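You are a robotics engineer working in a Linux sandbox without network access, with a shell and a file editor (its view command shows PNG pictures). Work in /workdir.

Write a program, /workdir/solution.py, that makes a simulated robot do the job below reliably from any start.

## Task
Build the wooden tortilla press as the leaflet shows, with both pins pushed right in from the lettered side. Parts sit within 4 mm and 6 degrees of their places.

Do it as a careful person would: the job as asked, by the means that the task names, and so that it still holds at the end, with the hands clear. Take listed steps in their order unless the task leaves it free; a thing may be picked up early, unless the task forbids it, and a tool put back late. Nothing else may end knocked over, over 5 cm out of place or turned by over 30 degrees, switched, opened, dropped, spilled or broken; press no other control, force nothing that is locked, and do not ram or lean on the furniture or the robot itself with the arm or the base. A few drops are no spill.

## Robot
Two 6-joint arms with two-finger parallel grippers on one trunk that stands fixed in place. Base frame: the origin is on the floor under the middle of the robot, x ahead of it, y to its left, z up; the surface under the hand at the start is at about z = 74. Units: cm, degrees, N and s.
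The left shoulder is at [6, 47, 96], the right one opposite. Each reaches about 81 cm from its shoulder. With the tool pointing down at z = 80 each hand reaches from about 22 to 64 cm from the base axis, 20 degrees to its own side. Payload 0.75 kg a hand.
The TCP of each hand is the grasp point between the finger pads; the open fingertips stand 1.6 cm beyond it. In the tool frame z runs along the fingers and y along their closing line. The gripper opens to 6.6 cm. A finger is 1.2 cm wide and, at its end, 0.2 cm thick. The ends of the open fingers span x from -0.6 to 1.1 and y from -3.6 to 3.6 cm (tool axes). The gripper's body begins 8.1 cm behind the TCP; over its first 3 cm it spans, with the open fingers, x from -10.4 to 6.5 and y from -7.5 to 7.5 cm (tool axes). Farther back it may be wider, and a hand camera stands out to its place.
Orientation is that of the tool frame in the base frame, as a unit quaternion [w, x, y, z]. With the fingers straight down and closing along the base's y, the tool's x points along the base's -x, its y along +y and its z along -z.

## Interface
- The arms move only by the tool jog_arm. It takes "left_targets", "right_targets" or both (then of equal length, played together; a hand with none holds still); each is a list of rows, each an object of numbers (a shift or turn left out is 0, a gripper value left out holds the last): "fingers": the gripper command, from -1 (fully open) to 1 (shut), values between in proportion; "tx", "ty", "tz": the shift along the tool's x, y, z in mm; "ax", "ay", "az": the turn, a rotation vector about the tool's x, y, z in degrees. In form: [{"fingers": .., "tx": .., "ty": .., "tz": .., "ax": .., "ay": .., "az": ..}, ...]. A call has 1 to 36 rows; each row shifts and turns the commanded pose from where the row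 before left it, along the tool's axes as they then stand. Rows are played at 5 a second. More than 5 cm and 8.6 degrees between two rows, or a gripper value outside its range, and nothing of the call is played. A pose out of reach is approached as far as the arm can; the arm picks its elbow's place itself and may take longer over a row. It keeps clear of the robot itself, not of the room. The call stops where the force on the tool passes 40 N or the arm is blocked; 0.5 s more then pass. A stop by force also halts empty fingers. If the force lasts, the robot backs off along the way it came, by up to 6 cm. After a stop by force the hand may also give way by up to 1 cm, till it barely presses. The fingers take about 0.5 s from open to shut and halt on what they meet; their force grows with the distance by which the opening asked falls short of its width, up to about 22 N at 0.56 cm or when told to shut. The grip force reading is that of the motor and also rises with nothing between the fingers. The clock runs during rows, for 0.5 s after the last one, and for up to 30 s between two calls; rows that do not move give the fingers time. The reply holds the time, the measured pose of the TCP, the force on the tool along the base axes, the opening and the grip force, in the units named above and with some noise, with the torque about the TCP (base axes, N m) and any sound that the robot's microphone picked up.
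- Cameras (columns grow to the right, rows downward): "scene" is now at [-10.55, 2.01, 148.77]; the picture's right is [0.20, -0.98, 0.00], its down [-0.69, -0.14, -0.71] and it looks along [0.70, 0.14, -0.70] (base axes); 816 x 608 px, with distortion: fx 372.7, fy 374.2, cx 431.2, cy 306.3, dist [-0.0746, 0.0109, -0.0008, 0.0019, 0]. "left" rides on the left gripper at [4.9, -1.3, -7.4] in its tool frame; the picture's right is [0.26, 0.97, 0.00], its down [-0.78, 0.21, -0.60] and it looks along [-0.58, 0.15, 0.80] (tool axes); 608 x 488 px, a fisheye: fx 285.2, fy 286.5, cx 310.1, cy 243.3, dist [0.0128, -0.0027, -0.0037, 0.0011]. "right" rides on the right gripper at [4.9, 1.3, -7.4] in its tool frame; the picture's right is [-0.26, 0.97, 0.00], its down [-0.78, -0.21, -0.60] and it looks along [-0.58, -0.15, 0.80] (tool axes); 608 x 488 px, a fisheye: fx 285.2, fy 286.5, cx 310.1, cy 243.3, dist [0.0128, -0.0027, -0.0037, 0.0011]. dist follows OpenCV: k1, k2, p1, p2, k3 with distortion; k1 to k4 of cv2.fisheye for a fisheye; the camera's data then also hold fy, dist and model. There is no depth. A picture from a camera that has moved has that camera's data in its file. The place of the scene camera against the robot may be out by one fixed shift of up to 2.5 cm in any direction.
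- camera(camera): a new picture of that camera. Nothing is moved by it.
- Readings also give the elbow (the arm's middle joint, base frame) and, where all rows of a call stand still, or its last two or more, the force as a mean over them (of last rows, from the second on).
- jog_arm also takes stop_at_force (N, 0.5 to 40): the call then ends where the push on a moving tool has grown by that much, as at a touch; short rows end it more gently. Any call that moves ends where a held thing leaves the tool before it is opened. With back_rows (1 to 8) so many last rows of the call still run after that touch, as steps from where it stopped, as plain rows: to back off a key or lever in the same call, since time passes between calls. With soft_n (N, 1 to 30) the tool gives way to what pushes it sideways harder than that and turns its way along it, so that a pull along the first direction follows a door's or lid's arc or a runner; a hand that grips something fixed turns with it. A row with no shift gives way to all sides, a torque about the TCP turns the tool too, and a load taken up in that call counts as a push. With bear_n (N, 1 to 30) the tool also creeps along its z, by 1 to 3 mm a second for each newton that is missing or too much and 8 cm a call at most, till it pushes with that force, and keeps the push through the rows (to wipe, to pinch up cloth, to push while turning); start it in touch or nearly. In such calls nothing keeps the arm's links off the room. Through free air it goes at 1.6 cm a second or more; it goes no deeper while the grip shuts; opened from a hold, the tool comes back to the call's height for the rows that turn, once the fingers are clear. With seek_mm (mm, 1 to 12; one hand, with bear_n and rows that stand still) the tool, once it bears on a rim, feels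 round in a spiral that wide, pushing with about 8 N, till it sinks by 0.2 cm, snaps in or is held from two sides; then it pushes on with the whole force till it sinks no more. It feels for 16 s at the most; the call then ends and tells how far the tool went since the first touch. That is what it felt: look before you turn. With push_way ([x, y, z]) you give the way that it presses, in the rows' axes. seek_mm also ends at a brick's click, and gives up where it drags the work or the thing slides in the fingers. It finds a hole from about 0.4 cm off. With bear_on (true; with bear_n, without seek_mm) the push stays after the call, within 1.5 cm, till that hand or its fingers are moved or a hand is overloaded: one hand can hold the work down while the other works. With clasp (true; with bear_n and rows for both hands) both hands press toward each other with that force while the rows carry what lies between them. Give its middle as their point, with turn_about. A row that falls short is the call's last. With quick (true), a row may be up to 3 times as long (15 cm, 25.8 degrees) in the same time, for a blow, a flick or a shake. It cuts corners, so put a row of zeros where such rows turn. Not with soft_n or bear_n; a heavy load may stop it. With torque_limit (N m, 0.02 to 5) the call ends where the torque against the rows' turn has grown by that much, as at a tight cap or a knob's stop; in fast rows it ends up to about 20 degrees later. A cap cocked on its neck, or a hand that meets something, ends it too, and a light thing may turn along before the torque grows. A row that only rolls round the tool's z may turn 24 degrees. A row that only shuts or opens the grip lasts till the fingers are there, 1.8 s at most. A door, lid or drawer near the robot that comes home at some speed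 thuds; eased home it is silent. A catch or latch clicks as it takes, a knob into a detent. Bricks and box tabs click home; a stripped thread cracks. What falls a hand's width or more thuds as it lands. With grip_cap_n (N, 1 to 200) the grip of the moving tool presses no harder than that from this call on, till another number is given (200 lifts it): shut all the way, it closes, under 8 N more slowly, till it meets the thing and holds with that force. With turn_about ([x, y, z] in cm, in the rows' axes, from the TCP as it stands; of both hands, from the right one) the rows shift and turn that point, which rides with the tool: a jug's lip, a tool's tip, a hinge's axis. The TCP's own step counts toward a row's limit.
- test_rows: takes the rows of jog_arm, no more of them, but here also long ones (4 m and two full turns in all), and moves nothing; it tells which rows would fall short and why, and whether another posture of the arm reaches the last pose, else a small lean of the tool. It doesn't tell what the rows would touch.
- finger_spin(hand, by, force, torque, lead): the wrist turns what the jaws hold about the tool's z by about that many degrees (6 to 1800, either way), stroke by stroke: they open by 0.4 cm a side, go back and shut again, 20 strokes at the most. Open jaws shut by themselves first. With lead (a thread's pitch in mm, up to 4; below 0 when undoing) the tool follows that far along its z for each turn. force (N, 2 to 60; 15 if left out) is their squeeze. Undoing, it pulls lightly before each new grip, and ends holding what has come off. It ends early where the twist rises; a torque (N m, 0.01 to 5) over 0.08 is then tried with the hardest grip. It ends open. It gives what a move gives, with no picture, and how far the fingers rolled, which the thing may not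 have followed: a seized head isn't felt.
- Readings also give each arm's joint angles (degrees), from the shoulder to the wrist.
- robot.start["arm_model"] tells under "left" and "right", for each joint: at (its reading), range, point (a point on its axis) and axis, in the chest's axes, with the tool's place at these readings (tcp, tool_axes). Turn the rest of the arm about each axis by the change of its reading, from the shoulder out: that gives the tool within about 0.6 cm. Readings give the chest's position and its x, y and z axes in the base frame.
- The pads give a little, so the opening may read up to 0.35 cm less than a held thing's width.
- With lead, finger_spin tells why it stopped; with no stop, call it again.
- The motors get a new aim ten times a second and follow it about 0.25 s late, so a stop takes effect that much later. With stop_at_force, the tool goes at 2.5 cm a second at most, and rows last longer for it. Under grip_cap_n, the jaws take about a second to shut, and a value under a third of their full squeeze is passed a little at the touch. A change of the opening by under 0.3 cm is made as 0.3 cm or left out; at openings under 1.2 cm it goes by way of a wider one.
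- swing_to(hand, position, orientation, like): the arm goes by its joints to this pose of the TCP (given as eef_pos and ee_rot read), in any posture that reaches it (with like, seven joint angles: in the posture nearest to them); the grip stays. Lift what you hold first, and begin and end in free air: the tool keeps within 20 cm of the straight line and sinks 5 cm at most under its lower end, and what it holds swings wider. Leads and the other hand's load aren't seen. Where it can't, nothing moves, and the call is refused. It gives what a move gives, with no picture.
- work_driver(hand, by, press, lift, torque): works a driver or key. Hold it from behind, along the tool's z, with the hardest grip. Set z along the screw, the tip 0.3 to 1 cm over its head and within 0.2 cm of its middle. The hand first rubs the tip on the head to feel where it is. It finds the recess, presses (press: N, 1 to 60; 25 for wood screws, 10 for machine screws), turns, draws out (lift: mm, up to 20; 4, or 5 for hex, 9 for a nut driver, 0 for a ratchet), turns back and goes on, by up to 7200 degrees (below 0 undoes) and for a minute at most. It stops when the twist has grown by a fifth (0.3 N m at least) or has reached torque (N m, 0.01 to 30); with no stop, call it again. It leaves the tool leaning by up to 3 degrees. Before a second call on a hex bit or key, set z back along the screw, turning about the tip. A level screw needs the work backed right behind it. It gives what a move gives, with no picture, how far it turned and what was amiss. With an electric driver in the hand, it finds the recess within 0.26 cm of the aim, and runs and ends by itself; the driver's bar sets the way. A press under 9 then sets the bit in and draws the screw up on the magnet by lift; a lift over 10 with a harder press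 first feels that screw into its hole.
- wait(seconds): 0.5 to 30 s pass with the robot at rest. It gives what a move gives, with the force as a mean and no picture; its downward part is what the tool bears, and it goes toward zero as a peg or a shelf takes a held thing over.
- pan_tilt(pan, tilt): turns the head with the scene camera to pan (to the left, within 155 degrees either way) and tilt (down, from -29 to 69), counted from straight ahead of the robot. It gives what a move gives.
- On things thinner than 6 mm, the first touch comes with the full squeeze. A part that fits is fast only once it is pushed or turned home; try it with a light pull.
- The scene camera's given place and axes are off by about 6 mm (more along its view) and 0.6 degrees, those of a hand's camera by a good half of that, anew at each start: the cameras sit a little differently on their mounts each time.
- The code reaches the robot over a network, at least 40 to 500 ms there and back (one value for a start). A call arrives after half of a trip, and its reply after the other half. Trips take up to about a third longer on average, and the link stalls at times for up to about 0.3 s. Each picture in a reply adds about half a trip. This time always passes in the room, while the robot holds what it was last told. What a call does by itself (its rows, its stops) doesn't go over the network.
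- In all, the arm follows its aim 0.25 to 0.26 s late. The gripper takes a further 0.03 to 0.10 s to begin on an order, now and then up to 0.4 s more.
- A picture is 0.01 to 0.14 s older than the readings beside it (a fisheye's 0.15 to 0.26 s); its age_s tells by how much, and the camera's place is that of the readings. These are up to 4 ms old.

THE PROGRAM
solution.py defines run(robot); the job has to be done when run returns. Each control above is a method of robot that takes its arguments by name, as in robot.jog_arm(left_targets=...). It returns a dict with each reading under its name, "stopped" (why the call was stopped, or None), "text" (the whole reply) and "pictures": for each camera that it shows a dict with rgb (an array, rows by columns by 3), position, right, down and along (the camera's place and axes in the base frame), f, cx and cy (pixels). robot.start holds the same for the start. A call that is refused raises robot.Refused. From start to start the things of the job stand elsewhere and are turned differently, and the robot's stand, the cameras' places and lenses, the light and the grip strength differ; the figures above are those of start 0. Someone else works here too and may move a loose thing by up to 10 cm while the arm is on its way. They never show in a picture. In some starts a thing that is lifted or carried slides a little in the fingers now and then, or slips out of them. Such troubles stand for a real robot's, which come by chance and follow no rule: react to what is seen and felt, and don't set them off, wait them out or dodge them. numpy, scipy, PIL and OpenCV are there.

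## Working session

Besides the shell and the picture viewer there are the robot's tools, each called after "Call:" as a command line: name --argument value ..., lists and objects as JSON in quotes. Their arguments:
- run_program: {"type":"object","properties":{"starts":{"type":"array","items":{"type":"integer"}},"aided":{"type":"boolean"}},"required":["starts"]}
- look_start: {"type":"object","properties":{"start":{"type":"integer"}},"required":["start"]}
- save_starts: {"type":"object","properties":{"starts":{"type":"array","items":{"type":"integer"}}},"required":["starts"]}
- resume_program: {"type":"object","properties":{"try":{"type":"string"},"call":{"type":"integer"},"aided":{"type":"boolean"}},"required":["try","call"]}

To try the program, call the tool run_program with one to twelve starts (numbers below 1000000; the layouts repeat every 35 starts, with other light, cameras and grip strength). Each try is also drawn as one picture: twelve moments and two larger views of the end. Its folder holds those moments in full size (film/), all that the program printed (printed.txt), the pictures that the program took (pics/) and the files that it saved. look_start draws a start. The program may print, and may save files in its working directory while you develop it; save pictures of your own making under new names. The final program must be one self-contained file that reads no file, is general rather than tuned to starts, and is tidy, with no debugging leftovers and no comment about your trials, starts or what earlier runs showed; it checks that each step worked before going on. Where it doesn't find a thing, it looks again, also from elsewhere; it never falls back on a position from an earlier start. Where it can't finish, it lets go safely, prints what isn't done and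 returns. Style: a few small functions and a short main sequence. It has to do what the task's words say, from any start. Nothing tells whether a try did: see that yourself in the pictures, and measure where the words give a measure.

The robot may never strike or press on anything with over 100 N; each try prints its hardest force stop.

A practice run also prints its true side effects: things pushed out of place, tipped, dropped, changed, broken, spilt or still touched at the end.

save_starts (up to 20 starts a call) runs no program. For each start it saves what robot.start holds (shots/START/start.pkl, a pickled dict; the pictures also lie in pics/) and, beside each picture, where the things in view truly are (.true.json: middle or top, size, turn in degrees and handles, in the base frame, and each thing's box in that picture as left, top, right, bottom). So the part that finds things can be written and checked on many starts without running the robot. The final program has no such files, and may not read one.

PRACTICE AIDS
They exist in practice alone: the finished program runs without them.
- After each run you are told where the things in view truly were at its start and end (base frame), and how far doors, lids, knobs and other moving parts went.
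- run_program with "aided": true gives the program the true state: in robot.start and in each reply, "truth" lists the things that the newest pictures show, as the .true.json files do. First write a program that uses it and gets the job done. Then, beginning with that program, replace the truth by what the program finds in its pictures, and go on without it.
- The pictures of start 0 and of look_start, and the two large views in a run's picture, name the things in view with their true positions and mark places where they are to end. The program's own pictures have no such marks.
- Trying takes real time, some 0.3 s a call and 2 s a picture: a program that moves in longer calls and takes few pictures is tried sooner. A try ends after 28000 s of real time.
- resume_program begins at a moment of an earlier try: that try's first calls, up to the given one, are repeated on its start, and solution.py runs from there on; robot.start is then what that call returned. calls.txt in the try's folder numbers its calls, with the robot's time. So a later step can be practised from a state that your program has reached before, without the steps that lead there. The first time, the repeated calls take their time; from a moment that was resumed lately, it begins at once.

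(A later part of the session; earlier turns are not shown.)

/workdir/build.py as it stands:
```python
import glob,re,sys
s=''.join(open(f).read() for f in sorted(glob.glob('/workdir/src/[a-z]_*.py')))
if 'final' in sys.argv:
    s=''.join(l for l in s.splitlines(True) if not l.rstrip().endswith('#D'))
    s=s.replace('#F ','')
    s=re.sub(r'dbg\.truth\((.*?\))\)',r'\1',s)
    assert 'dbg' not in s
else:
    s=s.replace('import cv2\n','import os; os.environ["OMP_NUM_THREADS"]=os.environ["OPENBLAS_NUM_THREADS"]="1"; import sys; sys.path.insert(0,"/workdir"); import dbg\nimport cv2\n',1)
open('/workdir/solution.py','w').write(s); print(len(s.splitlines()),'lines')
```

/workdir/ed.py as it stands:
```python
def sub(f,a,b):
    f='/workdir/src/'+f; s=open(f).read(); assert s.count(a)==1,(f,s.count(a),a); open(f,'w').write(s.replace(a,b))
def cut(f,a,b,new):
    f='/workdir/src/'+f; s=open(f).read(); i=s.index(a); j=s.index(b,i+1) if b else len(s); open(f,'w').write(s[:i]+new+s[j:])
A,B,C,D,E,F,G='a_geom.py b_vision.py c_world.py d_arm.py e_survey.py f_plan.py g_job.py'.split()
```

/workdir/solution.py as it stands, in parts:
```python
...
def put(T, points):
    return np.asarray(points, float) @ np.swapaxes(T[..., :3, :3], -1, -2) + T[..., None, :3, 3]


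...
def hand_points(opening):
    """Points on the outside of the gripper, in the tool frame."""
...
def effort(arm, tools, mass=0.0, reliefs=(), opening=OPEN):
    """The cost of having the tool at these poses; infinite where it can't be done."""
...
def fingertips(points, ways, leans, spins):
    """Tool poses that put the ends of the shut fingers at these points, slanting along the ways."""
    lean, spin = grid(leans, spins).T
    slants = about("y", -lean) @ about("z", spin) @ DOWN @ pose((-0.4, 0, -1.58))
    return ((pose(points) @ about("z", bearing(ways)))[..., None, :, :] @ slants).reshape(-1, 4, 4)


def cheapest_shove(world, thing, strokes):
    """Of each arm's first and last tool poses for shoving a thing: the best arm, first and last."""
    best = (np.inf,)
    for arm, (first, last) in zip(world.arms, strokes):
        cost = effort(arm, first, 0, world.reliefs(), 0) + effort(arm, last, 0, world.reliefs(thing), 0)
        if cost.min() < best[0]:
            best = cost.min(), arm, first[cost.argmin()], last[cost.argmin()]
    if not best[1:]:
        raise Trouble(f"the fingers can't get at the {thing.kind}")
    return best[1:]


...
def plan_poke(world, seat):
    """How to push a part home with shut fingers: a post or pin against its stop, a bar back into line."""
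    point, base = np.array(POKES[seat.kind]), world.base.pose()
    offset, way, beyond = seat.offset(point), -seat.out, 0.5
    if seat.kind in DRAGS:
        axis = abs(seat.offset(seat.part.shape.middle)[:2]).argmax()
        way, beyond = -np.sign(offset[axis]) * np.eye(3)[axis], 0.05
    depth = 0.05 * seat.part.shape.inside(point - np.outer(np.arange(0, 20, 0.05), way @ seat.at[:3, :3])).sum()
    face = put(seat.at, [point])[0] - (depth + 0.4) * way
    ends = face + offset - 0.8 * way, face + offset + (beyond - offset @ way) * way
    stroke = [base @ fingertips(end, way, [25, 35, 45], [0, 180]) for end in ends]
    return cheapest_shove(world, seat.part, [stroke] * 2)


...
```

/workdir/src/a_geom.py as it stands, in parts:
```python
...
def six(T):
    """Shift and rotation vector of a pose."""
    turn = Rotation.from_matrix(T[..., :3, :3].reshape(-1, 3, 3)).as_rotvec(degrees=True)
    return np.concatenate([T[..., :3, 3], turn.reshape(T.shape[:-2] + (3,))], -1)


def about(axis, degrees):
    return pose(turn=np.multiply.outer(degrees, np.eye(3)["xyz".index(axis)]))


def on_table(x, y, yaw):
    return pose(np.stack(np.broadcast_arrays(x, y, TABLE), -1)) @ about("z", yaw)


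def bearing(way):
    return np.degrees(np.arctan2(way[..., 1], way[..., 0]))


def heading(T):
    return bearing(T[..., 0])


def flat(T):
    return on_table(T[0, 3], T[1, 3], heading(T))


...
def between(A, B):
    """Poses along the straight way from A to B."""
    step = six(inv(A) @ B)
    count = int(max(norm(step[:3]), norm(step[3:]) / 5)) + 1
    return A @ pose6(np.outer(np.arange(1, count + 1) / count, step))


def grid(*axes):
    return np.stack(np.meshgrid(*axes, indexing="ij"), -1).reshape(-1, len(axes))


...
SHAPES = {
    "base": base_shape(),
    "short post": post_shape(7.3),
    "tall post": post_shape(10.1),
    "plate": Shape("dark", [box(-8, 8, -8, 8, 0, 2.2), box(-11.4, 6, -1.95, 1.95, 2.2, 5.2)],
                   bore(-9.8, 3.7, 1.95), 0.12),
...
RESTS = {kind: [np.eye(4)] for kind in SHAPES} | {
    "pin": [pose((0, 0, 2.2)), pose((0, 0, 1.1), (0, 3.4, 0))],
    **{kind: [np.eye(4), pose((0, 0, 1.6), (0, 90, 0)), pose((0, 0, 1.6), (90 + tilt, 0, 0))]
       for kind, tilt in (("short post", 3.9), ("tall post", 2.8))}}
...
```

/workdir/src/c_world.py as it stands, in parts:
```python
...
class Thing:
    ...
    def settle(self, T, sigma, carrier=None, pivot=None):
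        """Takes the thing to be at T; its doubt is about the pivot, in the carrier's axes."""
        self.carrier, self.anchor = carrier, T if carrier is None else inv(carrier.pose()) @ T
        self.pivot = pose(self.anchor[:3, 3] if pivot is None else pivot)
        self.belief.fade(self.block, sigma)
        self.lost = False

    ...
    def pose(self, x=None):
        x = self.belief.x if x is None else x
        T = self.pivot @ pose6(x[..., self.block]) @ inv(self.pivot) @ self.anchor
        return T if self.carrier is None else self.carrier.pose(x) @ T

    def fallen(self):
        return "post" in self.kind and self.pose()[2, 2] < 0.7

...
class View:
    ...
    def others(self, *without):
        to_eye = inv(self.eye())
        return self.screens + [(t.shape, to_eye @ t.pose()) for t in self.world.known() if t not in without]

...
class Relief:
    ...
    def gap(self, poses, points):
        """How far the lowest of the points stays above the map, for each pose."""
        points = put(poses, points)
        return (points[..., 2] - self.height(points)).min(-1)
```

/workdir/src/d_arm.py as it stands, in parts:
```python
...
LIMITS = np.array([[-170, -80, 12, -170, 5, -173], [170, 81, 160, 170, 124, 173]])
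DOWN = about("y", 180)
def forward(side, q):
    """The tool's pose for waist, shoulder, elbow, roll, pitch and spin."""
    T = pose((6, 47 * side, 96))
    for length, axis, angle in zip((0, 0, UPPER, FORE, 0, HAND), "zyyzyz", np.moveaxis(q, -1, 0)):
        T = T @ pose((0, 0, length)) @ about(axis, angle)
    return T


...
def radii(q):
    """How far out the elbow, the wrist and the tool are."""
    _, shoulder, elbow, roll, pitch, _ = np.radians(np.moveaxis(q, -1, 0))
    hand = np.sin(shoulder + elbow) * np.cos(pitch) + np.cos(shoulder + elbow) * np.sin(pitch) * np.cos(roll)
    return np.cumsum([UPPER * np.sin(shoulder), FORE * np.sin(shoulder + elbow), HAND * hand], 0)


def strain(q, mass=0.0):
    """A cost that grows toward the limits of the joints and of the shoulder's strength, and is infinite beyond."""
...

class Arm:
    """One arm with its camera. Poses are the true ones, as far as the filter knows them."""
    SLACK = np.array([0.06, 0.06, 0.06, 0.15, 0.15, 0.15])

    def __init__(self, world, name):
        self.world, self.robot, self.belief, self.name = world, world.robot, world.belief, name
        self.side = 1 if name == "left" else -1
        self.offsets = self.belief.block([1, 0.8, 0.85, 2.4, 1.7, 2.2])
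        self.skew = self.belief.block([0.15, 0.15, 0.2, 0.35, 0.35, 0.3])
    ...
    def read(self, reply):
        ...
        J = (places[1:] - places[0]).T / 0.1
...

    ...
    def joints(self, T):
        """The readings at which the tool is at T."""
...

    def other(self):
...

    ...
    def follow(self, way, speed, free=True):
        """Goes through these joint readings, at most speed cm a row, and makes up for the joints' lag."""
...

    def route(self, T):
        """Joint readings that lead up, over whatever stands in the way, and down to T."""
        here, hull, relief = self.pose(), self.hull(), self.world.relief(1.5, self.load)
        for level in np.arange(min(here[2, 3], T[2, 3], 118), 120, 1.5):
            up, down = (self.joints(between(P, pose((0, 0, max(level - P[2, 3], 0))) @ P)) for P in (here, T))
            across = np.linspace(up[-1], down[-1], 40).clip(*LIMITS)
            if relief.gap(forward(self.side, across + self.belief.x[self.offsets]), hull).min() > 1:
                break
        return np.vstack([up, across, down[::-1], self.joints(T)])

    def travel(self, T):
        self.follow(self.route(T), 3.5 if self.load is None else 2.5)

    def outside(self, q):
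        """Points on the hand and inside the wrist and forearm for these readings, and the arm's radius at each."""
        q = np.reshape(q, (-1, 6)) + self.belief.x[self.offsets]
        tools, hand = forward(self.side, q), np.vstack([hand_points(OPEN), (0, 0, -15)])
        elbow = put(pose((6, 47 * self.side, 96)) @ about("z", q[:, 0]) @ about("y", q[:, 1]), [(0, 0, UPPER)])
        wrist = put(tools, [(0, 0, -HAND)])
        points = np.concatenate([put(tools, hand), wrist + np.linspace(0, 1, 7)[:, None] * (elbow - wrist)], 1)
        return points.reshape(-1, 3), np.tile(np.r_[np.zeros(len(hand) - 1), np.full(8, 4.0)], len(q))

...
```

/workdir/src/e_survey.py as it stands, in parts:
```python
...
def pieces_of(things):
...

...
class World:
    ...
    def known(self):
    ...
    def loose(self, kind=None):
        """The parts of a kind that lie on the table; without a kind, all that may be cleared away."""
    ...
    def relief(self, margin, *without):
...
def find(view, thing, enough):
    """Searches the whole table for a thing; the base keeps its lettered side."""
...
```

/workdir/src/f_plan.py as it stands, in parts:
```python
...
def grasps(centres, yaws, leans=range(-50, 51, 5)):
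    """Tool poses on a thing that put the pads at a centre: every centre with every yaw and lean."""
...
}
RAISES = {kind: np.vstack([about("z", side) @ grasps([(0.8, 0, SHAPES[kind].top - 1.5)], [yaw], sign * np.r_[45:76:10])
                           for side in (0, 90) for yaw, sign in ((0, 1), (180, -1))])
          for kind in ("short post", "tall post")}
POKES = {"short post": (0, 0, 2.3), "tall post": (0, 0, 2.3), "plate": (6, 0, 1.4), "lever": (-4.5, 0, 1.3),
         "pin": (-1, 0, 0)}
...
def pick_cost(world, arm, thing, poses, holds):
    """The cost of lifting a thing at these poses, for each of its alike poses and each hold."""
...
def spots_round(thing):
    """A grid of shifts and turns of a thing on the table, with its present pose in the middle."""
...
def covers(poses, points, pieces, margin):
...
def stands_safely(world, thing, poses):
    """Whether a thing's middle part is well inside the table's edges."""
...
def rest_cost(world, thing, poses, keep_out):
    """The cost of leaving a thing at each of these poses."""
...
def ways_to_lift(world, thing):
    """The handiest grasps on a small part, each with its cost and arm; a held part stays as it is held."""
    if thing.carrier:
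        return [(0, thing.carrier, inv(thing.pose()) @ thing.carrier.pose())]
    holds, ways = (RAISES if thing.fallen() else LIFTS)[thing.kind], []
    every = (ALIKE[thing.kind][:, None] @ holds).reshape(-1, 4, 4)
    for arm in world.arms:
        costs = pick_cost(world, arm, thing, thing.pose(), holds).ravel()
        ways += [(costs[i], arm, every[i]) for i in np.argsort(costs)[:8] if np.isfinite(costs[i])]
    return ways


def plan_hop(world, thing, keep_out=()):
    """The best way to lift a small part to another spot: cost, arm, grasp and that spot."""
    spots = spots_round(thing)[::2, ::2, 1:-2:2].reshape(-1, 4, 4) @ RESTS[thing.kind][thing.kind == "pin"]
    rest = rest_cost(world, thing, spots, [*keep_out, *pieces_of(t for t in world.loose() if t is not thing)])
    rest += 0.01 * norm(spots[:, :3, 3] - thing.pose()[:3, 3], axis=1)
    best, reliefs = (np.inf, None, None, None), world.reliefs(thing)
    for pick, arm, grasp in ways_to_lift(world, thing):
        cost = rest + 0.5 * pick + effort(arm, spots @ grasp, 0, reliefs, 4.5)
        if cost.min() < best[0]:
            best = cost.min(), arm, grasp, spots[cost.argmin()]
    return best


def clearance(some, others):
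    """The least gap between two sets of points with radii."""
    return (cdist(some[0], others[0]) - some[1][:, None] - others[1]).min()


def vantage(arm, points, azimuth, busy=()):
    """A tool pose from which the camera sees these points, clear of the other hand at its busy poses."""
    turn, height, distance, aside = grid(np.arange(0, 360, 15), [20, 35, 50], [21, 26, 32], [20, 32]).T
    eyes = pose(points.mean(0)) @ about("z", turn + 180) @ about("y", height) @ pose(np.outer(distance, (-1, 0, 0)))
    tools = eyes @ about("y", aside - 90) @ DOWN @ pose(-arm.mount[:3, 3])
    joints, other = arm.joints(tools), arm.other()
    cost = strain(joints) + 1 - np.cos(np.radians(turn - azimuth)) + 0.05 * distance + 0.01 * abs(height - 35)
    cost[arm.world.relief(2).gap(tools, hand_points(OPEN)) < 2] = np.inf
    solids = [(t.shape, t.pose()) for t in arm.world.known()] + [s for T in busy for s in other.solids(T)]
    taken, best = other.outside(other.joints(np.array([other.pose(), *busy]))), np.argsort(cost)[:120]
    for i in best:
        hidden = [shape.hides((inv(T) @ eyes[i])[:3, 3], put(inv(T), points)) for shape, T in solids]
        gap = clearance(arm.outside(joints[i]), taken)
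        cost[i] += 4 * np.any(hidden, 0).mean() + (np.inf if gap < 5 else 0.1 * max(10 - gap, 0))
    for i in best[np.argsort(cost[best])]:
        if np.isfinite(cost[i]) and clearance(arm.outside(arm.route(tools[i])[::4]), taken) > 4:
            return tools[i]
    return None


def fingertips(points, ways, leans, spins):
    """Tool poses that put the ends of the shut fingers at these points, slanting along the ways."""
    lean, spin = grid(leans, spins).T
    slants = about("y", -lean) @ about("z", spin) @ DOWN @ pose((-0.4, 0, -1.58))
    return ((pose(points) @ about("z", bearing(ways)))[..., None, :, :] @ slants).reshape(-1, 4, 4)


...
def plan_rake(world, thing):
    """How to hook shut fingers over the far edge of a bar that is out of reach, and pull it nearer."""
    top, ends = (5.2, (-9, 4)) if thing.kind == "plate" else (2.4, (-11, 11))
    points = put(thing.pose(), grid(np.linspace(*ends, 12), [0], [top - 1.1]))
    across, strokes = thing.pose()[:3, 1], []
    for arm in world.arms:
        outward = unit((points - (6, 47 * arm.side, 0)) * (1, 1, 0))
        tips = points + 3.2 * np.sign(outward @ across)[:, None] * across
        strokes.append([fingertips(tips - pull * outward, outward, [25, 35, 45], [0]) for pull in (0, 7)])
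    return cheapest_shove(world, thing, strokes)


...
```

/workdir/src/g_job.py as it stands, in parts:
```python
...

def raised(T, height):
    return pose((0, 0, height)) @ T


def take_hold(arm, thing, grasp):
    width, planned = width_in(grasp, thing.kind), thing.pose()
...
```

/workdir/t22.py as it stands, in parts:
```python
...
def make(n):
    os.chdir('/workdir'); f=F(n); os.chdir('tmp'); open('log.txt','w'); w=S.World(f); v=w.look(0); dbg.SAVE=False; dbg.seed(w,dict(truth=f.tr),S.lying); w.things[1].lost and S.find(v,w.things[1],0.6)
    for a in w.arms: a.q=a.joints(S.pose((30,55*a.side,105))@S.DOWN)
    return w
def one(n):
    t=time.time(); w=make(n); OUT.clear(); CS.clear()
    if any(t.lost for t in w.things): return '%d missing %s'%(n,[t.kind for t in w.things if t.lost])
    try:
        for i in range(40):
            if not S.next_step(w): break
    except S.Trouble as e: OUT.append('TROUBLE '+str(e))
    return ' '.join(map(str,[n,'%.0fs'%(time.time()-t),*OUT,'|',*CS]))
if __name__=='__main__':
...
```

```bash
cd /workdir && cat > e3.py <<'EOF'
from ed import *
sub(F,'''def cheapest_shove(world, thing, strokes):
    """Of each arm's first and last tool poses for shoving a thing: the best arm, first and last."""
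    best = (np.inf,)
''','''def cheapest_shove(world, thing, strokes):
    """Of each arm's first and last tool poses for shoving a thing: the best arm, first and last."""
    best, reliefs = (np.inf,), world.reliefs(thing)
''')
sub(F,'''effort(arm, first, 0, world.reliefs(), 0) + effort(arm, last, 0, world.reliefs(thing), 0)''','''effort(arm, first, 0, reliefs, 0) + effort(arm, last, 0, reliefs, 0)''')
sub(F,'''    stroke = [base @ fingertips(end, way, [25, 35, 45], [0, 180]) for end in ends]
''','''    leans, spins = ([30, 35, 40], [180]) if "post" in seat.kind else ([12, 20, 30, 40], [0, 180])
    stroke = [base @ fingertips(end, way, leans, spins) for end in ends]
''')
EOF
python3 e3.py; python3 build.py; cat > t39.py <<'EOF'
import solution as S, numpy as np
np.set_printoptions(precision=2,suppress=True)
for spin in 0,180:
  for lean in 20,25,30,35,40:
    T=S.fingertips(np.array([0,0,3.5]),np.array([1.,0,0]),[lean],[spin])[0]
    p=S.put(T,S.hand_points(0)); p=p[p[:,2]<11.5]
    print(spin,lean,'max forward below the tall top',p[p[:,2]>4.5][:,0].max().round(2),'lowest',p[:,2].min().round(2),'camera',S.put(T,[(4.9,0,-7.4)])[0])
EOF
python3 t39.py; grep -h "find leaflet" runs/018*/log.txt | cut -c1-110 | head -14
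```

```text
1690 lines
0 20 max forward below the tall top 0.28 lowest 3.31 camera [-7.3  0.  10.4]
0 25 max forward below the tall top 0.16 lowest 3.27 camera [-7.87  0.    9.74]
0 30 max forward below the tall top 0.04 lowest 3.23 camera [-8.39  0.    9.03]
0 35 max forward below the tall top -0.08 lowest 3.2 camera [-8.84  0.    8.27]
0 40 max forward below the tall top -0.2 lowest 3.16 camera [-9.22  0.    7.49]
180 20 max forward below the tall top 0.35 lowest 3.3 camera [ 1.16 -0.   13.48]
180 25 max forward below the tall top 0.23 lowest 3.26 camera [ 0.28 -0.   13.54]
180 30 max forward below the tall top 0.1 lowest 3.22 camera [-0.59 -0.   13.53]
180 35 max forward below the tall top -0.02 lowest 3.18 camera [-1.46 -0.   13.44]
180 40 max forward below the tall top -0.15 lowest 3.15 camera [-2.33 -0.   13.27]
   8.7   find leaflet 0.71 next 0.58 at [79.1 -0.7 87.3] up 1.0 yaw 12 err None
   8.6   find leaflet 0.62 next 0.51 at [81.7 -0.5 87.3] up 1.0 yaw -3 err None
   9.8   find leaflet 0.54 next 0.53 at [ 57.6 -31.3  87.2] up 1.0 yaw 91 err None
   8.9   find leaflet 0.62 next 0.44 at [77.5  0.8 87.3] up 1.0 yaw 0 err None
   9.0   find leaflet 0.62 next 0.36 at [82.5  3.2 87.3] up 1.0 yaw -1 err None
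   9.5   find leaflet 0.57 next 0.47 at [ 81.5 -20.5  87.3] up 1.0 yaw 3 err None
   9.7   find leaflet 0.69 next 0.52 at [79.3 -1.4 87.3] up 1.0 yaw 5 err None
   9.3   find leaflet 0.57 next 0.43 at [75.7 14.8 87.2] up 1.0 yaw -8 err None
   9.6   find leaflet 0.35 next 0.33 at [ 28.5 -21.9  87.2] up 1.0 yaw -156 err None
  31.4   find leaflet 0.45 next 0.44 at [77.4 12.2 87.2] up 1.0 yaw -32 err None
   8.7   find leaflet 0.62 next 0.47 at [87.3  0.3 87.3] up 1.0 yaw -2 err None
   9.6   find leaflet 0.67 next 0.45 at [77.   3.3 87.2] up 1.0 yaw 7 err None
   9.8   find leaflet 0.63 next 0.42 at [80.7 -0.7 87.3] up 1.0 yaw 8 err None
```

```bash
cd /workdir && cat > e3.py <<'EOF'
from ed import *
sub(F,'''    leans, spins = ([30, 35, 40], [180]) if "post" in seat.kind else ([12, 20, 30, 40], [0, 180])
    stroke = [base @ fingertips(end, way, leans, spins) for end in ends]
''','''    stroke = [base @ fingertips(end, way, [12, 20, 30, 40]["post" in seat.kind:], [0, 180]) for end in ends]
''')
EOF
python3 e3.py; python3 build.py; python3 - <<'EOF'
s=open('/workdir/t22.py').read()
s=s.replace("w.things[1].lost and S.find(v,w.things[1],0.6)","w.things[1].lost and w.things[1].settle(S.on_table(73,0,0),np.zeros(6))")
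s=s.replace("return ' '.join(map(str,[n,","return ' '.join(map(str,[n,*w.table.ravel(),")
open('/workdir/t22.py','w').write(s)
EOF
timeout 570 python3 t22.py $(seq 0 19) 2>&1 | tail -20
```

```text
1689 lines
0 26 -39 110 82 1s TROUBLE there is no good place for the base |
1 20 -71 110 60 16s H:t/r H:s/l D:ba/r(38,3,-85) D:pl/l(53,26,-53) D:le/r(56,-30,113) | 0.0l 0.0l 0.0r 0.0r 0.3l NOPOKE 0.9r 0.1r 0.5r
2 27 -66 79 56 9s H:s/l D:ba/l(39,3,-85) | 0.0l 0.0l 0.0r 0.0r 0.9l NOPOKE 0.9r 0.4r 0.5r
3 32 -67 110 56 12s H:s/l H:t/r D:ba/r(40,3,-84) R:lever D:le/r(64,-46,-140) | 0.0l 0.0l 0.0r 0.0r 0.5l NOPOKE 0.9r 0.2r 0.5r
4 20 -49 96 75 12s D:le/r(59,-18,-117) D:ba/l(47,3,-76) H:t/l | 0.1l 0.4l 1.0r 0.0r 1.6l NOPOKE 0.9l 1.9r 0.5r
5 25 -51 96 71 10s D:ba/l(42,3,-73) H:s/l R:lever D:le/r(61,-27,-114) | 0.0l 0.0l 0.1r 0.0r 1.0l NOPOKE 0.8r 0.4r 0.5r
6 31 -59 91 63 10s H:s/l D:ba/r(40,-3,-75) D:pl/l(51,29,58) | 0.0l 0.0l 0.0r 0.0r 1.4l NOPOKE 0.8r 0.4r 0.5r
7 23 -67 110 56 12s H:s/l D:ba/r(38,-2,-87) D:pl/l(52,27,-65) | 0.0l 0.0l 0.0r 0.0r 1.1l NOPOKE 0.6r 0.0r NOWATCH 0.5r
8 30 -58 95 64 13s D:ba/l(57,6,169) H:s/l D:ba/l(49,6,-161) D:ba/r(39,4,-86) D:le/r(60,-27,-119) | 0.0l 0.0l 0.0r 0.0r 0.2l NOPOKE 0.9r 0.1r 0.5r
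9 24 -52 80 70 17s R:lever H:t/r D:le/r(59,-16,-116) D:ba/l(46,4,-75) | 0.0l 0.0l 1.2r 0.1r 1.4l NOPOKE 0.8l 2.2r 0.5r
10 31 -59 110 65 12s H:t/r D:ba/r(38,3,-89) D:pl/l(53,31,-87) R:lever D:le/r(56,-48,57) | 0.0l 0.0l 0.0r 0.0r 0.3l NOPOKE 0.9r 0.1r 0.5r
11 30 -58 110 64 13s H:t/r D:ba/r(41,3,-79) D:pl/l(56,36,38) R:lever D:le/r(54,-33,105) | 0.0l 0.0l 0.0r 0.0r 0.5l NOPOKE 0.8r 0.2r 0.5r
12 30 -57 110 12 1s TROUBLE there is no good place for the base |
13 30 -67 110 54 8s D:ba/r(39,-3,-84) D:le/r(60,-37,131) | 0.0l 0.0l 0.0r 0.0r 1.5l NOPOKE 0.6r 0.0r NOWATCH 0.5r
14 23 29 94 85 1s TROUBLE there is no good place for the base |
15 27 -53 110 73 16s H:t/r H:t/r D:le/r(33,-13,-62) D:ba/l(42,4,-70) | 0.0l 0.0l 0.4r 0.0r 0.8l NOPOKE 0.8r 0.8r 0.5r
16 24 -51 110 73 13s H:t/r D:ba/l(39,2,-82) H:t/l R:lever D:le/r(55,-37,73) | 0.0l 0.0l 0.0r 0.0r 0.9l NOPOKE 0.8r 0.1r 0.5r
17 30 -70 110 53 9s H:s/l D:ba/l(39,4,-77) R:lever | 0.0l 0.0l 0.0r 0.0r 1.2l NOPOKE 0.9r 0.7r 0.5r
18 38 -52 110 71 13s H:t/r D:ba/l(48,8,-145) H:t/r D:ba/r(46,4,-85) D:pl/l(53,34,-91) D:le/r(65,-37,-140) | 0.0l 0.0l 0.2r 0.2r 1.5l NOPOKE 1.3r 1.1r NOPOKE 0.5r
19 25 -54 97 68 11s H:t/r H:t/r H:t/r D:ba/r(40,0,-82) TROUBLE the fingers can't get at the lever | 0.0l 0.0l 0.0r 0.0r 0.8l NOPOKE 0.7r
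```

```bash
cd /workdir && cat > t40.py <<'EOF'
from t22 import *
import pickle
def cs(world,thing,strokes):
    try: return old(world,thing,strokes)
    except S.Trouble:
        print(thing.kind,thing.pose()[:3,3],S.heading(thing.pose()))
        for arm,(a,b) in zip(world.arms,strokes):
            k=max(1,len(a)//8)
            print(arm.name,S.strain(arm.joints(a))[::k],S.strain(arm.joints(b))[::k],world.relief(.25,thing).gap(a,S.hand_points(0))[::k]); print(np.round(arm.joints(a)[0]),a[0][:3,3])
        raise
old=S.cheapest_shove; S.cheapest_shove=cs
ov=S.vantage
def va(arm,points,az,busy=()):
    T=ov(arm,points,az,busy)
    if T is None:
        o=arm.other(); taken=o.outside(o.joints(np.array([o.pose(),*busy]))); print('nowatch',arm.name,S.clearance(arm.outside(arm.q),taken),np.round(o.q),o.pose()[:3,3],S.six(o.pose()@S.DOWN)[3:])
    return T
S.vantage=va
for n in 19,7: print(one(n))
EOF
python3 t40.py
```

```text
plate [39.9   0.34 76.8 ] -82.0
left [inf inf inf inf inf inf inf inf] [inf inf inf inf inf inf inf inf] [ 4.05  3.83  4.01  4.    3.93  3.12  3.86 -2.98]
[-47.  87.   0. -10. 100. 124.] [49.78 -4.33 79.83]
right [inf inf inf inf inf inf inf inf] [inf inf inf inf inf inf inf inf] [ 4.05  3.83  4.01  4.    3.93  3.12  3.86 -2.98]
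[  42.   87.    0.    7.  103. -145.] [49.78 -4.33 79.83]
lever [ 70.3 -22.4  74. ] 103.0
left [inf inf inf inf inf inf inf inf inf] [inf inf inf inf inf inf inf inf inf] [  1.07   1.     0.93   1.07   1.    -2.67  -9.18 -11.81 -12.88]
[-49.  91.   0.  -1.  64.   2.] [ 75.7  -32.16  76.9 ]
right [ inf  inf 1.05  inf  inf 1.08  inf  inf  inf] [0.2  0.38  inf 0.23 0.35  inf 0.38 0.31  inf] [1.07 1.   0.93 1.07 1.   0.93 1.07 1.   0.93]
[12. 91.  0. -0. 64.  0.] [ 75.59 -32.46  76.9 ]
19 25 -54 97 68 11s H:t/r H:t/r H:t/r D:ba/r(40,0,-82) TROUBLE the fingers can't get at the lever | 0.0l 0.0l 0.0r 0.0r 0.8l NOPOKE 0.7r
plate [38.7  -1.88 76.8 ] -87.0
left [inf inf inf inf inf inf inf inf] [inf inf inf inf inf inf inf inf] [1.37 1.36 1.44 1.43 1.52 3.11 3.86 3.85]
[-49.  87.   0. -10. 100. 126.] [48.14 -7.4  79.83]
right [inf inf inf inf inf inf inf inf] [inf inf inf inf inf inf inf inf] [1.37 1.36 1.44 1.43 1.52 3.11 3.86 3.85]
[  41.   87.    0.    7.  103. -141.] [48.14 -7.4  79.83]
nowatch left 44.40812438912457 [ 54.  56.  43.  -0.  82. 141.] [38.44 -2.65 88.9 ] [ -0.  -0. -87.]
7 23 -67 110 56 11s H:s/l D:ba/r(38,-2,-87) D:pl/l(52,27,-65) | 0.0l 0.0l 0.0r 0.0r 1.1l NOPOKE 0.6r 0.0r NOWATCH 0.5r
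```

```bash
cd /workdir && cat > e3.py <<'EOF'
from ed import *
cut(F,'def fingertips(','def cheapest_shove','''def fingertips(points, ways, leans, rolls=(0,), spins=(0,)):
    """Tool poses that put the ends of the shut fingers at these points, leaning along the ways and rolled about them."""
    lean, roll, spin = grid(leans, rolls, spins).T
    slants = about("x", roll) @ about("y", -lean) @ about("z", spin) @ DOWN @ pose((-0.4, 0, -1.58))
    return ((pose(points) @ about("z", bearing(ways)))[..., None, :, :] @ slants).reshape(-1, 4, 4)


''')
sub(F,'fingertips(tips - pull * outward, outward, [25, 35, 45], [0]) for pull in (0, 7)]','fingertips(tips - pull * outward, outward, np.r_[25:50:5] - pull) for pull in (0, 7)]')
sub(F,'''    stroke = [base @ fingertips(end, way, [12, 20, 30, 40]["post" in seat.kind:], [0, 180]) for end in ends]
''','''    leans = [12, 20, 30, 40]["post" in seat.kind:]
    stroke = [base @ fingertips(end, way, leans, [-25, 0, 25], [0, 180]) for end in ends]
''')
sub(F,'"plate": (6, 0, 1.4), "lever"','"plate": (4, 0, 3.7), "lever"')
sub(F,'np.argsort(cost)[:120]','np.flatnonzero(np.isfinite(cost))')
sub(F,'    for i in best:\n        hidden','    for i in best:\n        hidden')
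EOF
python3 e3.py; python3 build.py; python3 t40.py
```

```text
1690 lines
nowatch left 42.93706036371457 [ 53.  59.  36.   4.  81. 134.] [39.7  -0.44 88.87] [  3.58   4.12 -81.94]
19 25 -54 97 68 16s H:t/r H:t/r H:t/r D:ba/r(40,0,-82) R:lever R:lever D:le/r(54,-37,47) | 0.0l 0.0l 0.0r 0.0r 0.8l 0.7r 0.1r NOWATCH 0.5r
nowatch left 44.40812438912457 [ 54.  56.  43.  -0.  82. 141.] [38.44 -2.65 88.9 ] [ -0.  -0. -87.]
7 23 -67 110 56 12s H:s/l D:ba/r(38,-2,-87) D:pl/l(52,27,-65) | 0.0l 0.0l 0.0r 0.0r 1.1l 0.6r 0.0r NOWATCH 0.5r
```

```bash
cd /workdir && cat > t41.py <<'EOF'
from t22 import *
ov=S.vantage; oc=S.clearance; G=[]
def cl(a,b): g=oc(a,b); G.append((len(a[0])>400,g)); return g
S.clearance=cl
def va(arm,points,az,busy=()):
    G.clear(); T=ov(arm,points,az,busy); g=np.array(G)
    eye=None if T is None else (T@arm.mount)[:3,3]-points.mean(0)
    print(arm.name,'n',(g[:,0]==0).sum(),'gaps',np.percentile(g[g[:,0]==0,1],[0,25,50,75,100]),'paths',g[g[:,0]==1,1][:6],None if T is None else (round(np.linalg.norm(eye)),round(S.bearing(eye)-S.heading(arm.world.base.pose())),round(eye[2])))
    return T
S.vantage=va
for n in 19,7,1,4: print(one(n))
EOF
python3 t41.py
```

```text
right n 109 gaps [-3.65  1.18  4.51  7.87 14.71] paths [4.2] (32, -83, 11)
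left n 245 gaps [-7.49 -2.98  0.65  4.57 14.98] paths [9.35] (26, 157, 9)
left n 96 gaps [-5.35 -3.07 -1.21  1.46  7.67] paths [-0.53 -1.2   1.17] None
left n 129 gaps [-4.7  -2.46  0.36  3.35 12.04] paths [10.26] (32, 157, 11)
19 25 -54 97 68 17s H:t/r H:t/r H:t/r D:ba/r(40,0,-82) R:lever R:lever D:le/r(54,-37,47) | 0.0l 0.0l 0.0r 0.0r 0.8l 0.7r 0.1r NOWATCH 0.5r
right n 122 gaps [-3.34  1.57  5.09  8.39 16.12] paths [6.25] (32, -63, 18)
left n 234 gaps [-7.4  -2.96  0.71  4.07 14.93] paths [8.8] (26, 162, 9)
left n 86 gaps [-5.14 -3.1  -0.38  1.44  7.47] paths [ 1.15 -2.   -2.53] None
left n 122 gaps [-4.77 -2.43  0.24  3.52 12.2 ] paths [10.58] (32, 162, 11)
7 23 -67 110 56 12s H:s/l D:ba/r(38,-2,-87) D:pl/l(52,27,-65) | 0.0l 0.0l 0.0r 0.0r 1.1l 0.6r 0.0r NOWATCH 0.5r
right n 100 gaps [-3.12  1.17  4.33  7.61 14.06] paths [2.91 3.82 0.77 6.58] (32, -65, 11)
left n 260 gaps [-6.64 -1.83  1.35  6.55 17.36] paths [8.61] (26, 190, 15)
left n 114 gaps [-3.87 -2.56  0.47  2.91 10.3 ] paths [-2.54 -3.36  0.57  0.32  2.68  2.58] (32, 175, 11)
left n 145 gaps [-5.31 -2.58  0.4   3.57 12.64] paths [11.03] (32, 160, 11)
1 20 -71 110 60 16s H:t/r H:s/l D:ba/r(38,3,-85) D:pl/l(53,26,-53) D:le/r(56,-30,113) | 0.0l 0.0l 0.0r 0.0r 0.3l 0.9r 0.1r 0.5r
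right n 85 gaps [-3.16  3.45  6.01 10.18 16.52] paths [9.65] (32, -59, 18)
right n 90 gaps [-6.31 -2.99 -1.56  1.11 12.73] paths [12.73] (32, 1, 11)
left n 75 gaps [-3.17  0.63  2.81  5.98  9.85] paths [1.57 3.89 4.49] (32, 241, 11)
left n 107 gaps [-3.54 -2.54  0.5   3.82 11.91] paths [10.66] (32, 181, 11)
4 20 -49 96 75 11s D:le/r(59,-18,-117) D:ba/l(47,3,-76) H:t/l | 0.1l 0.4l 1.0r 0.0r 1.6l 0.9l 1.9r 0.5r
```

```bash
cd /workdir && cat > e3.py <<'EOF'
from ed import *
cut(D,'    def route(self, T):','    def outside(self','''    def route(self, T):
        """Joint readings that lead up, over what is in the way and down to T, and their gap to the other arm."""
        here, hull, relief = self.pose(), self.hull(), self.world.relief(1.5, self.load)
        routes, other = [], self.other().outside(self.other().q)
        for drawn_in in np.outer([0, 1, 2], [0, -10, 18, 0, -8, 0]):
            for level in np.arange(min(here[2, 3], T[2, 3], 118), 120, 1.5):
                up, down = (self.joints(between(P, raised(P, max(level - P[2, 3], 0)))) for P in (here, T))
                across = np.linspace(up[-1], down[-1], 40) + np.outer(np.sin(np.linspace(0, np.pi, 40)), drawn_in)
                if relief.gap(forward(self.side, across.clip(*LIMITS) + self.belief.x[self.offsets]), hull).min() > 1:
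                    break
            way = np.vstack([up, across, down[::-1], self.joints(T)])
            routes.append((way, clearance(self.outside(way[::3]), other)))
            if routes[-1][1] > 3:
                break
        return max(routes, key=lambda route: route[1])

    def travel(self, T):
        self.follow(self.route(T)[0], 3.5 if self.load is None else 2.5)

''')
sub(F,'''def clearance(some, others):
    """The least gap between two sets of points with radii."""
    return (cdist(some[0], others[0]) - some[1][:, None] - others[1]).min()


''','')
sub(D,'''class Arm:''','''def clearance(some, others):
    """The least gap between two sets of points with radii."""
    return (cdist(some[0], others[0]) - some[1][:, None] - others[1]).min()


class Arm:''')
sub(G,'''def raised(T, height):
    return pose((0, 0, height)) @ T


''','')
sub(A,'''def flat(T):''','''def raised(T, height):
    return pose((0, 0, height)) @ T


def flat(T):''')
sub(F,'(np.inf if gap < 5 else 0.1 * max(10 - gap, 0))','(np.inf if gap < 3.5 else 0.1 * max(8 - gap, 0))')
sub(F,'clearance(arm.outside(arm.route(tools[i])[::4]), taken) > 4','arm.route(tools[i])[1] > 3')
EOF
python3 e3.py; python3 build.py; python3 t41.py
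```

```text
1696 lines
right n 109 gaps [-3.65  1.18  4.51  7.87 14.71] paths [3.75] (32, -83, 11)
left n 245 gaps [-7.49 -2.98  0.65  4.57 14.98] paths [13.57] (26, 157, 9)
left n 96 gaps [-5.35 -3.07 -1.21  1.46  7.67] paths [ 0.65  1.54  1.9  -0.06  1.18  0.87] (32, 232, 11)
left n 129 gaps [-4.7  -2.46  0.36  3.35 12.04] paths [14.49] (32, 157, 11)
19 25 -54 97 68 16s H:t/r H:t/r H:t/r D:ba/r(40,0,-82) R:lever R:lever D:le/r(54,-37,47) | 0.0l 0.0l 0.0r 0.0r 0.8l 0.7r 0.1r 0.5r
right n 122 gaps [-3.34  1.57  5.09  8.39 16.12] paths [7.31] (32, -63, 18)
left n 234 gaps [-7.4  -2.96  0.71  4.07 14.93] paths [12.16] (26, 162, 9)
left n 86 gaps [-5.14 -3.1  -0.38  1.44  7.47] paths [1.26 3.28] (32, 237, 11)
left n 122 gaps [-4.77 -2.43  0.24  3.52 12.2 ] paths [5.07] (26, 177, 15)
7 23 -67 110 56 13s H:s/l D:ba/r(38,-2,-87) D:pl/l(52,27,-65) | 0.0l 0.0l 0.0r 0.0r 1.1l 0.6r 0.0r 0.5r
right n 100 gaps [-3.12  1.17  4.33  7.61 14.06] paths [2.45 4.03] (32, -80, 11)
left n 260 gaps [-6.64 -1.83  1.35  6.55 17.36] paths [9.1] (26, 160, 20)
left n 114 gaps [-3.87 -2.56  0.47  2.91 10.3 ] paths [-2.47 -0.2   1.28 -1.94 -0.45  1.12] (32, 235, 11)
left n 145 gaps [-5.31 -2.58  0.4   3.57 12.64] paths [9.62] (26, 160, 9)
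1 20 -71 110 60 16s H:t/r H:s/l D:ba/r(38,3,-85) D:pl/l(53,26,-53) D:le/r(56,-30,113) | 0.0l 0.0l 0.0r 0.0r 0.3l 0.9r 0.1r 0.5r
right n 85 gaps [-3.16  3.45  6.01 10.18 16.52] paths [9.65] (32, -59, 18)
right n 90 gaps [-6.31 -2.99 -1.56  1.11 12.73] paths [4.98] (26, 1, 15)
left n 75 gaps [-3.17  0.63  2.81  5.98  9.85] paths [1.18 3.47] (32, 256, 11)
left n 107 gaps [-3.54 -2.54  0.5   3.82 11.91] paths [6.47] (26, 181, 9)
4 20 -49 96 75 11s D:le/r(59,-18,-117) D:ba/l(47,3,-76) H:t/l | 0.1l 0.4l 1.0r 0.0r 1.6l 0.9l 1.9r 0.5r
```

```bash
cd /workdir && cat > t42.py <<'EOF'
from t22 import *
rng=np.random.default_rng(1)
def trial(n):
    rng=np.random.default_rng(n); w=make(n); w.base.settle(S.on_table(39,2,-85),np.zeros(6)); w.site=w.base.pose(); out=[]
    for i in range(12):
        th=w.loose(['short post','tall post'][i%2])[0]; T0=th.pose()
        while 1:
            T=S.on_table(rng.uniform(32,60),rng.uniform(-40,40),rng.uniform(0,360))@S.RESTS[th.kind][rng.integers(1,3)]
            if not S.covers(T,th.shape.points[::5]+0,S.pieces_of(t for t in w.known() if t is not th),1.5): break
        th.settle(T,np.zeros(6)); c,arm,g,spot=S.plan_hop(w,th); n_=len(S.ways_to_lift(w,th))
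        out.append('%.1f'%c if arm else 'NONE(%.0f,%.0f,%.0f;%d)'%(*T[:2,3],S.bearing(T[:3,2]),n_)); th.settle(T0,np.zeros(6))
    return ' '.join(out)
with Pool(2) as p:
    for o in p.imap(trial,[1,3,6,7,10,13]): print(o)
EOF
python3 t42.py
```

```text
2.2 1.6 2.0 NONE(52,3,10;0) NONE(36,38,-174;0) 1.8 NONE(49,-19,-148;1) 1.2 2.5 1.7 2.3 7.1
NONE(34,-21,-162;0) 1.0 NONE(59,-16,113;0) NONE(33,17,135;0) 9.9 NONE(38,26,147;0) NONE(37,37,135;1) 1.0 NONE(59,17,-13;0) 1.4 2.8 1.3
NONE(56,-39,-8;0) 1.1 NONE(47,-31,-138;1) NONE(44,31,163;0) 1.8 2.8 NONE(34,29,-152;0) NONE(34,-21,-171;0) NONE(44,-40,-111;0) 6.4 NONE(53,3,-47;0) 1.3
3.5 7.7 NONE(32,-25,-111;0) NONE(36,-19,-133;0) NONE(56,-11,-145;2) NONE(55,-10,-8;0) 0.8 2.8 NONE(57,6,-38;0) NONE(58,4,65;0) 1.7 3.0
NONE(56,-6,-16;0) NONE(56,-15,-11;0) NONE(36,-29,90;0) 1.2 NONE(35,-21,-174;1) NONE(50,-18,-23;0) 9.9 1.3 NONE(55,-5,18;0) 4.9 NONE(35,26,-130;1) 2.3
NONE(34,36,-139;0) NONE(32,33,-95;0) NONE(55,-7,96;0) 2.1 NONE(54,38,-166;0) NONE(53,-2,-45;0) 2.2 2.6 NONE(47,-17,165;0) NONE(57,-3,-26;0) 10.9 NONE(53,-19,22;0)
```

```bash
cd /workdir && cat > e3.py <<'EOF'
from ed import *
cut(F,'RAISES = {','POKES = {','''RAISES = {kind: np.vstack([about("z", side) @ grasps([(0.8, 0, SHAPES[kind].top - 1.5)], [yaw], [lean * sign])
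                           for lean in (50, 40, 60, 75, 90, 105, 120) for side in (0, 90)
                           for yaw, sign in ((0, 1), (180, -1))]) for kind in ("short post", "tall post")}
''')
cut(F,'def plan_hop(','def vantage(','''def lying_cost(world, post, poses):
    """For each pose of a fallen post, the cost of standing it up from there later on."""
    picks = np.min([pick_cost(world, arm, post, poses, RAISES[post.kind][:4]) for arm in world.arms], (0, 2, 3))
    free = world.relief(3, post).gap(poses, grid([0], [0], np.linspace(0, post.shape.top, 5))) > 0
    return np.where(free & stands_safely(world, post, poses @ pose(post.shape.middle)), 8 + picks, np.inf)


def plan_hop(world, thing, keep_out=()):
    """The best way to lift a small part to another spot: cost, arm, grasp and that spot."""
    places = spots_round(thing)[::2, ::2, 1:-2:2].reshape(-1, 4, 4)
    spots = places @ RESTS[thing.kind][thing.kind == "pin"]
    rest = rest_cost(world, thing, spots, [*keep_out, *pieces_of(t for t in world.loose() if t is not thing)])
    if thing.fallen() and not thing.carrier:
        turned = places @ inv(flat(thing.pose())) @ thing.pose()
        spots, rest = np.vstack([spots, turned]), np.r_[rest, lying_cost(world, thing, turned)]
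    rest += 0.01 * norm(spots[:, :3, 3] - thing.pose()[:3, 3], axis=1)
    best, reliefs = (np.inf, None, None, None), world.reliefs(thing)
    for pick, arm, grasp in ways_to_lift(world, thing):
        cost = rest + 0.5 * pick + effort(arm, spots @ grasp, 0, reliefs, 4.5)
        if cost.min() < best[0]:
            best = cost.min(), arm, grasp, spots[cost.argmin()]
    return best


''')
EOF
python3 e3.py; python3 build.py; python3 - <<'EOF'
s=open('/workdir/t42.py').read()
s=s.replace("        out.append(","        pre=''\n        if arm and spot[2,2]<.5: th.settle(spot,np.zeros(6)); c,arm,g,spot=S.plan_hop(w,th); pre='L' if spot[2,2]>.5 else 'LL'\n        out.append(pre+'%.1f'%c if arm else 'NONE(%.0f,%.0f,%.0f;%d)'%(*T[:2,3],S.bearing(T[:3,2]),n_)); th.settle(T0,np.zeros(6)); continue\n        out.append(")
open('/workdir/t42.py','w').write(s)
EOF
python3 t42.py
```

```text
1707 lines
2.2 2.5 2.2 NONE(52,3,10;0) L0.9 2.4 LL8.8 1.3 2.5 2.3 2.8 7.1
L4.1 1.2 NONE(59,-16,113;0) L5.2 LL8.6 L6.4 L2.3 1.1 NONE(59,17,-13;0) 2.1 3.0 2.4
LL8.6 2.1 LL8.8 L5.2 2.2 2.8 L2.2 4.1 NONE(44,-40,-111;0) 6.4 NONE(53,3,-47;0) 1.5
3.8 7.7 L4.6 L2.0 LL8.6 NONE(55,-10,-8;0) 1.1 2.8 NONE(57,6,-38;0) NONE(58,4,65;0) 1.9 3.0
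NONE(56,-6,-16;0) L1.2 LL8.6 2.4 LL8.8 4.6 LL8.6 1.2 NONE(55,-5,18;0) 5.2 L1.2 2.6
L1.2 L5.3 NONE(55,-7,96;0) 2.1 L1.2 NONE(53,-2,-45;0) 2.2 2.7 LL8.8 NONE(57,-3,-26;0) LL8.6 L1.2
```

```bash
cd /workdir && sed -i 's/np.argsort(costs)\[:8\]/np.argsort(costs)[:14]/' src/f_plan.py && python3 build.py && python3 t42.py
```

```text
1707 lines
2.2 1.8 2.2 NONE(52,3,10;0) L0.9 1.7 LL8.8 1.3 2.5 1.6 2.0 7.1
L4.1 1.2 NONE(59,-16,113;0) L5.0 LL8.6 L5.1 L1.0 0.9 NONE(59,17,-13;0) 1.4 3.0 1.3
LL8.6 1.1 LL8.8 L5.0 2.2 2.8 L1.0 4.1 NONE(44,-40,-111;0) 6.4 NONE(53,3,-47;0) 1.5
3.8 7.7 L4.2 L0.9 L4.3 NONE(55,-10,-8;0) 0.9 2.8 NONE(57,6,-38;0) NONE(58,4,65;0) 1.9 3.0
NONE(56,-6,-16;0) L0.9 LL8.6 1.4 LL8.8 4.6 LL8.6 1.2 NONE(55,-5,18;0) 5.0 L1.0 2.1
L0.9 L5.1 NONE(55,-7,96;0) 2.1 L0.9 NONE(53,-2,-45;0) 2.2 2.7 LL8.8 NONE(57,-3,-26;0) LL8.6 L0.9
```

```bash
cd /workdir && sed -i 's/, 8 + picks, np.inf)/, 13 + picks, np.inf)/' src/f_plan.py && python3 build.py && python3 t42.py | tr ' ' '\n' | grep -c LL; cat sl.py; cat ck.py
```

```text
1707 lines
0
import sys,re
# short log: drops good fits and merges reach lines; 'top' keeps only the main events
f=sys.argv[1]; t0=float(sys.argv[2]) if len(sys.argv)>2 else 0; t1=float(sys.argv[3]) if len(sys.argv)>3 else 1e9
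out=[]
for l in open(f+'/log.txt'):
    l=l.rstrip(); w=l.split()
    try:
        if not t0<=float(w[0])<=t1: continue
    except: pass
    if len(w)<2 or w[1]=='opt' or w[1]=='mount' or 'offsets' in l or w[1]=='CHECKPOINT': continue
    if 'top' in sys.argv and w[1] in('pic','reach','at','true','vantage','slip','gripped','lag','label','plan','find'): continue
    if w[1]=='pic':
        sc=float(re.search(r' (-?\d+\.\d\d) n ',l).group(1))
        if sc>=0.68 and 'all' not in sys.argv: continue
        l=l.split(' sd ')[0]
    if w[1]=='reach' and out and 'reach' in out[-1]: out[-1]+=' '+w[2]; continue
    l=re.sub(r' +',' ',l).replace('[ ','[')[:150]
    if not out or out[-1].split()[1:]!=l.split()[1:]: out.append(l)
print('\n'.join(out))
import sys
# checkpoints of a run: call number and what follows
d=sys.argv[1]; calls=[l.split() for l in open(d+'/calls.txt') if l[0].isdigit()]; L=open(d+'/log.txt').read().split('\n')
for i,l in enumerate(L):
    if 'CHECKPOINT' in l:
        t=float(l.split()[0]); n=[c[0] for c in calls if float(c[1])<t+1.3 and (float(c[1])<t+.05 or c[3]=='camera')]
        nx=next((m for m in L[i+1:] if 'choose' in m or 'TROUBLE' in m),'')
        print(t,"call",n[-1] if n else 0,' '.join(nx.split()[1:5]))
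```

Call:
run_program --starts '[53,50]' --aided true

```text
start 53: the program ran to its end; ended at 2238 s after 1374 calls; force stops 1, the hardest at 40 N; side effects: none; picture: runs/021_start53/film.png
truly, at the start (base frame, cm): wooden press base middle [54.3, 7.8, 75.4], turned 170.0 degrees; short wooden post middle [42.1, 23.7, 77.6], turned 178.0 degrees; short wooden post middle [59.1, 49.2, 77.6], turned 135.0 degrees; tall wooden post middle [41.6, -7.6, 79.0], turned -69.0 degrees; tall wooden post middle [58.9, -8.3, 79.0], turned 46.0 degrees; wooden press plate middle [68.7, 33.6, 76.6], turned 179.0 degrees; wooden press lever middle [65.2, -34.9, 75.3], turned -170.0 degrees; wooden pin middle [51.0, -17.2, 76.2], turned -89.0 degrees; wooden pin middle [51.1, -23.6, 76.2], turned -89.0 degrees; pin rest middle [51.2, -20.5, 75.0], turned -89.0 degrees
truly, at the end (base frame, cm): wooden press base middle [47.9, 8.1, 75.4], turned -41.0 degrees; short wooden post middle [38.3, 12.2, 78.8], turned 138.0 degrees; short wooden post middle [42.5, 16.9, 78.8], turned -41.0 degrees; tall wooden post middle [57.5, 4.1, 80.2], turned 140.0 degrees; tall wooden post middle [54.3, -1.4, 80.3], turned 139.0 degrees; wooden press plate middle [46.4, 9.0, 79.4], turned -42.0 degrees; wooden press lever middle [47.5, 8.0, 83.3], turned -39.0 degrees; wooden pin middle [40.0, 14.1, 80.4], turned -42.0 degrees; wooden pin middle [54.1, -2.0, 83.3], turned -39.0 degrees; husk tamale middle [48.0, -78.8, 76.8], turned -90.0 degrees; husk tamale middle [48.0, -86.6, 76.8], turned -90.0 degrees
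the fingers can't get at the tall post
the fingers can't get at the tall post
the fingers can't get at the tall post
pin 2 does not go in
the fingers can't get at the plate
the fingers can't get at the plate
pin 2 does not go in
pin 2 does not go in
the left arm was stopped: stopped in row 8 (left hand): the force on the tool passed its limit at 40 N (the readings are from after the stop); the commanded pose is now the measured one
the fingers can't get at the short post
the right arm did not get there
the right arm did not get there
the right arm did not get there
the right arm did not get there
the right arm did not get there
the right arm did not get there
the right arm did not get there
the right arm did not get there
the right arm did not get there
the right arm did not get there
the right arm did not get there
the right arm did not get there
the right arm did not get there
the right arm did not get there
the right arm did not get there
the right arm did not get there
the right arm did not get there
the right arm did not get there
the right arm did not get there
the right arm did not get there
the right arm did not get there
the right arm did not get there
the right arm did not get there
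the right arm did not get there
the right arm did not get there
the right arm did not get there
the right arm did not get there
the right arm did not get there
the right arm did not get there
the right arm did not get there
the right arm did not get there
the right arm did not get there
the right arm did not get there
the right arm did not get there
the right arm did not get there
the right arm did not get there
the right arm did not get there
the right arm did not get there
the right arm did not get there
the right arm did not get there
the right arm did not get there
the right arm did not get there
the right arm did not get there
the right arm did not get there
the right arm did not get there
the right arm did not get there
the right arm did not get there
Not done: tall post 1, tall post 2, lever, pin 2

start 50: the program ran to its end; ended at 1398 s after 883 calls; force stops 0; side effects: none; picture: runs/021_start50/film.png
truly, at the start (base frame, cm): wooden press base middle [52.0, 12.2, 75.4], turned 155.0 degrees; short wooden post middle [43.9, 30.9, 77.6], turned -72.0 degrees; short wooden post middle [35.8, 40.6, 77.6], turned -178.0 degrees; tall wooden post middle [38.0, -24.6, 79.0], turned -133.0 degrees; tall wooden post middle [32.4, -18.1, 79.0], turned 152.0 degrees; wooden press plate middle [51.9, 48.1, 76.6], turned -15.0 degrees; wooden press lever middle [46.7, -7.1, 75.3], turned -2.0 degrees; wooden pin middle [52.1, -15.6, 76.2], turned -110.0 degrees; wooden pin middle [50.0, -21.6, 76.2], turned -110.0 degrees; pin rest middle [51.2, -18.7, 75.0], turned -110.0 degrees
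truly, at the end (base frame, cm): wooden press base middle [42.0, 5.1, 75.4], turned -71.0 degrees; short wooden post middle [35.7, 13.4, 78.8], turned 109.0 degrees; short wooden post middle [41.7, 15.4, 78.8], turned 108.0 degrees; tall wooden post middle [42.2, -5.3, 80.2], turned 109.0 degrees; tall wooden post middle [48.2, -3.2, 80.3], turned 109.0 degrees; wooden press plate middle [41.3, 6.7, 79.4], turned -71.0 degrees; wooden press lever middle [41.4, 6.5, 83.3], turned -69.0 degrees; wooden pin middle [44.5, -4.5, 83.3], turned -71.0 degrees; wooden pin middle [37.9, 14.1, 80.4], turned -71.0 degrees; husk tamale middle [38.0, -78.8, 76.8], turned -90.0 degrees; husk tamale middle [38.0, -86.6, 76.8], turned -90.0 degrees
the fingers can't get at the tall post
The press is built.
```

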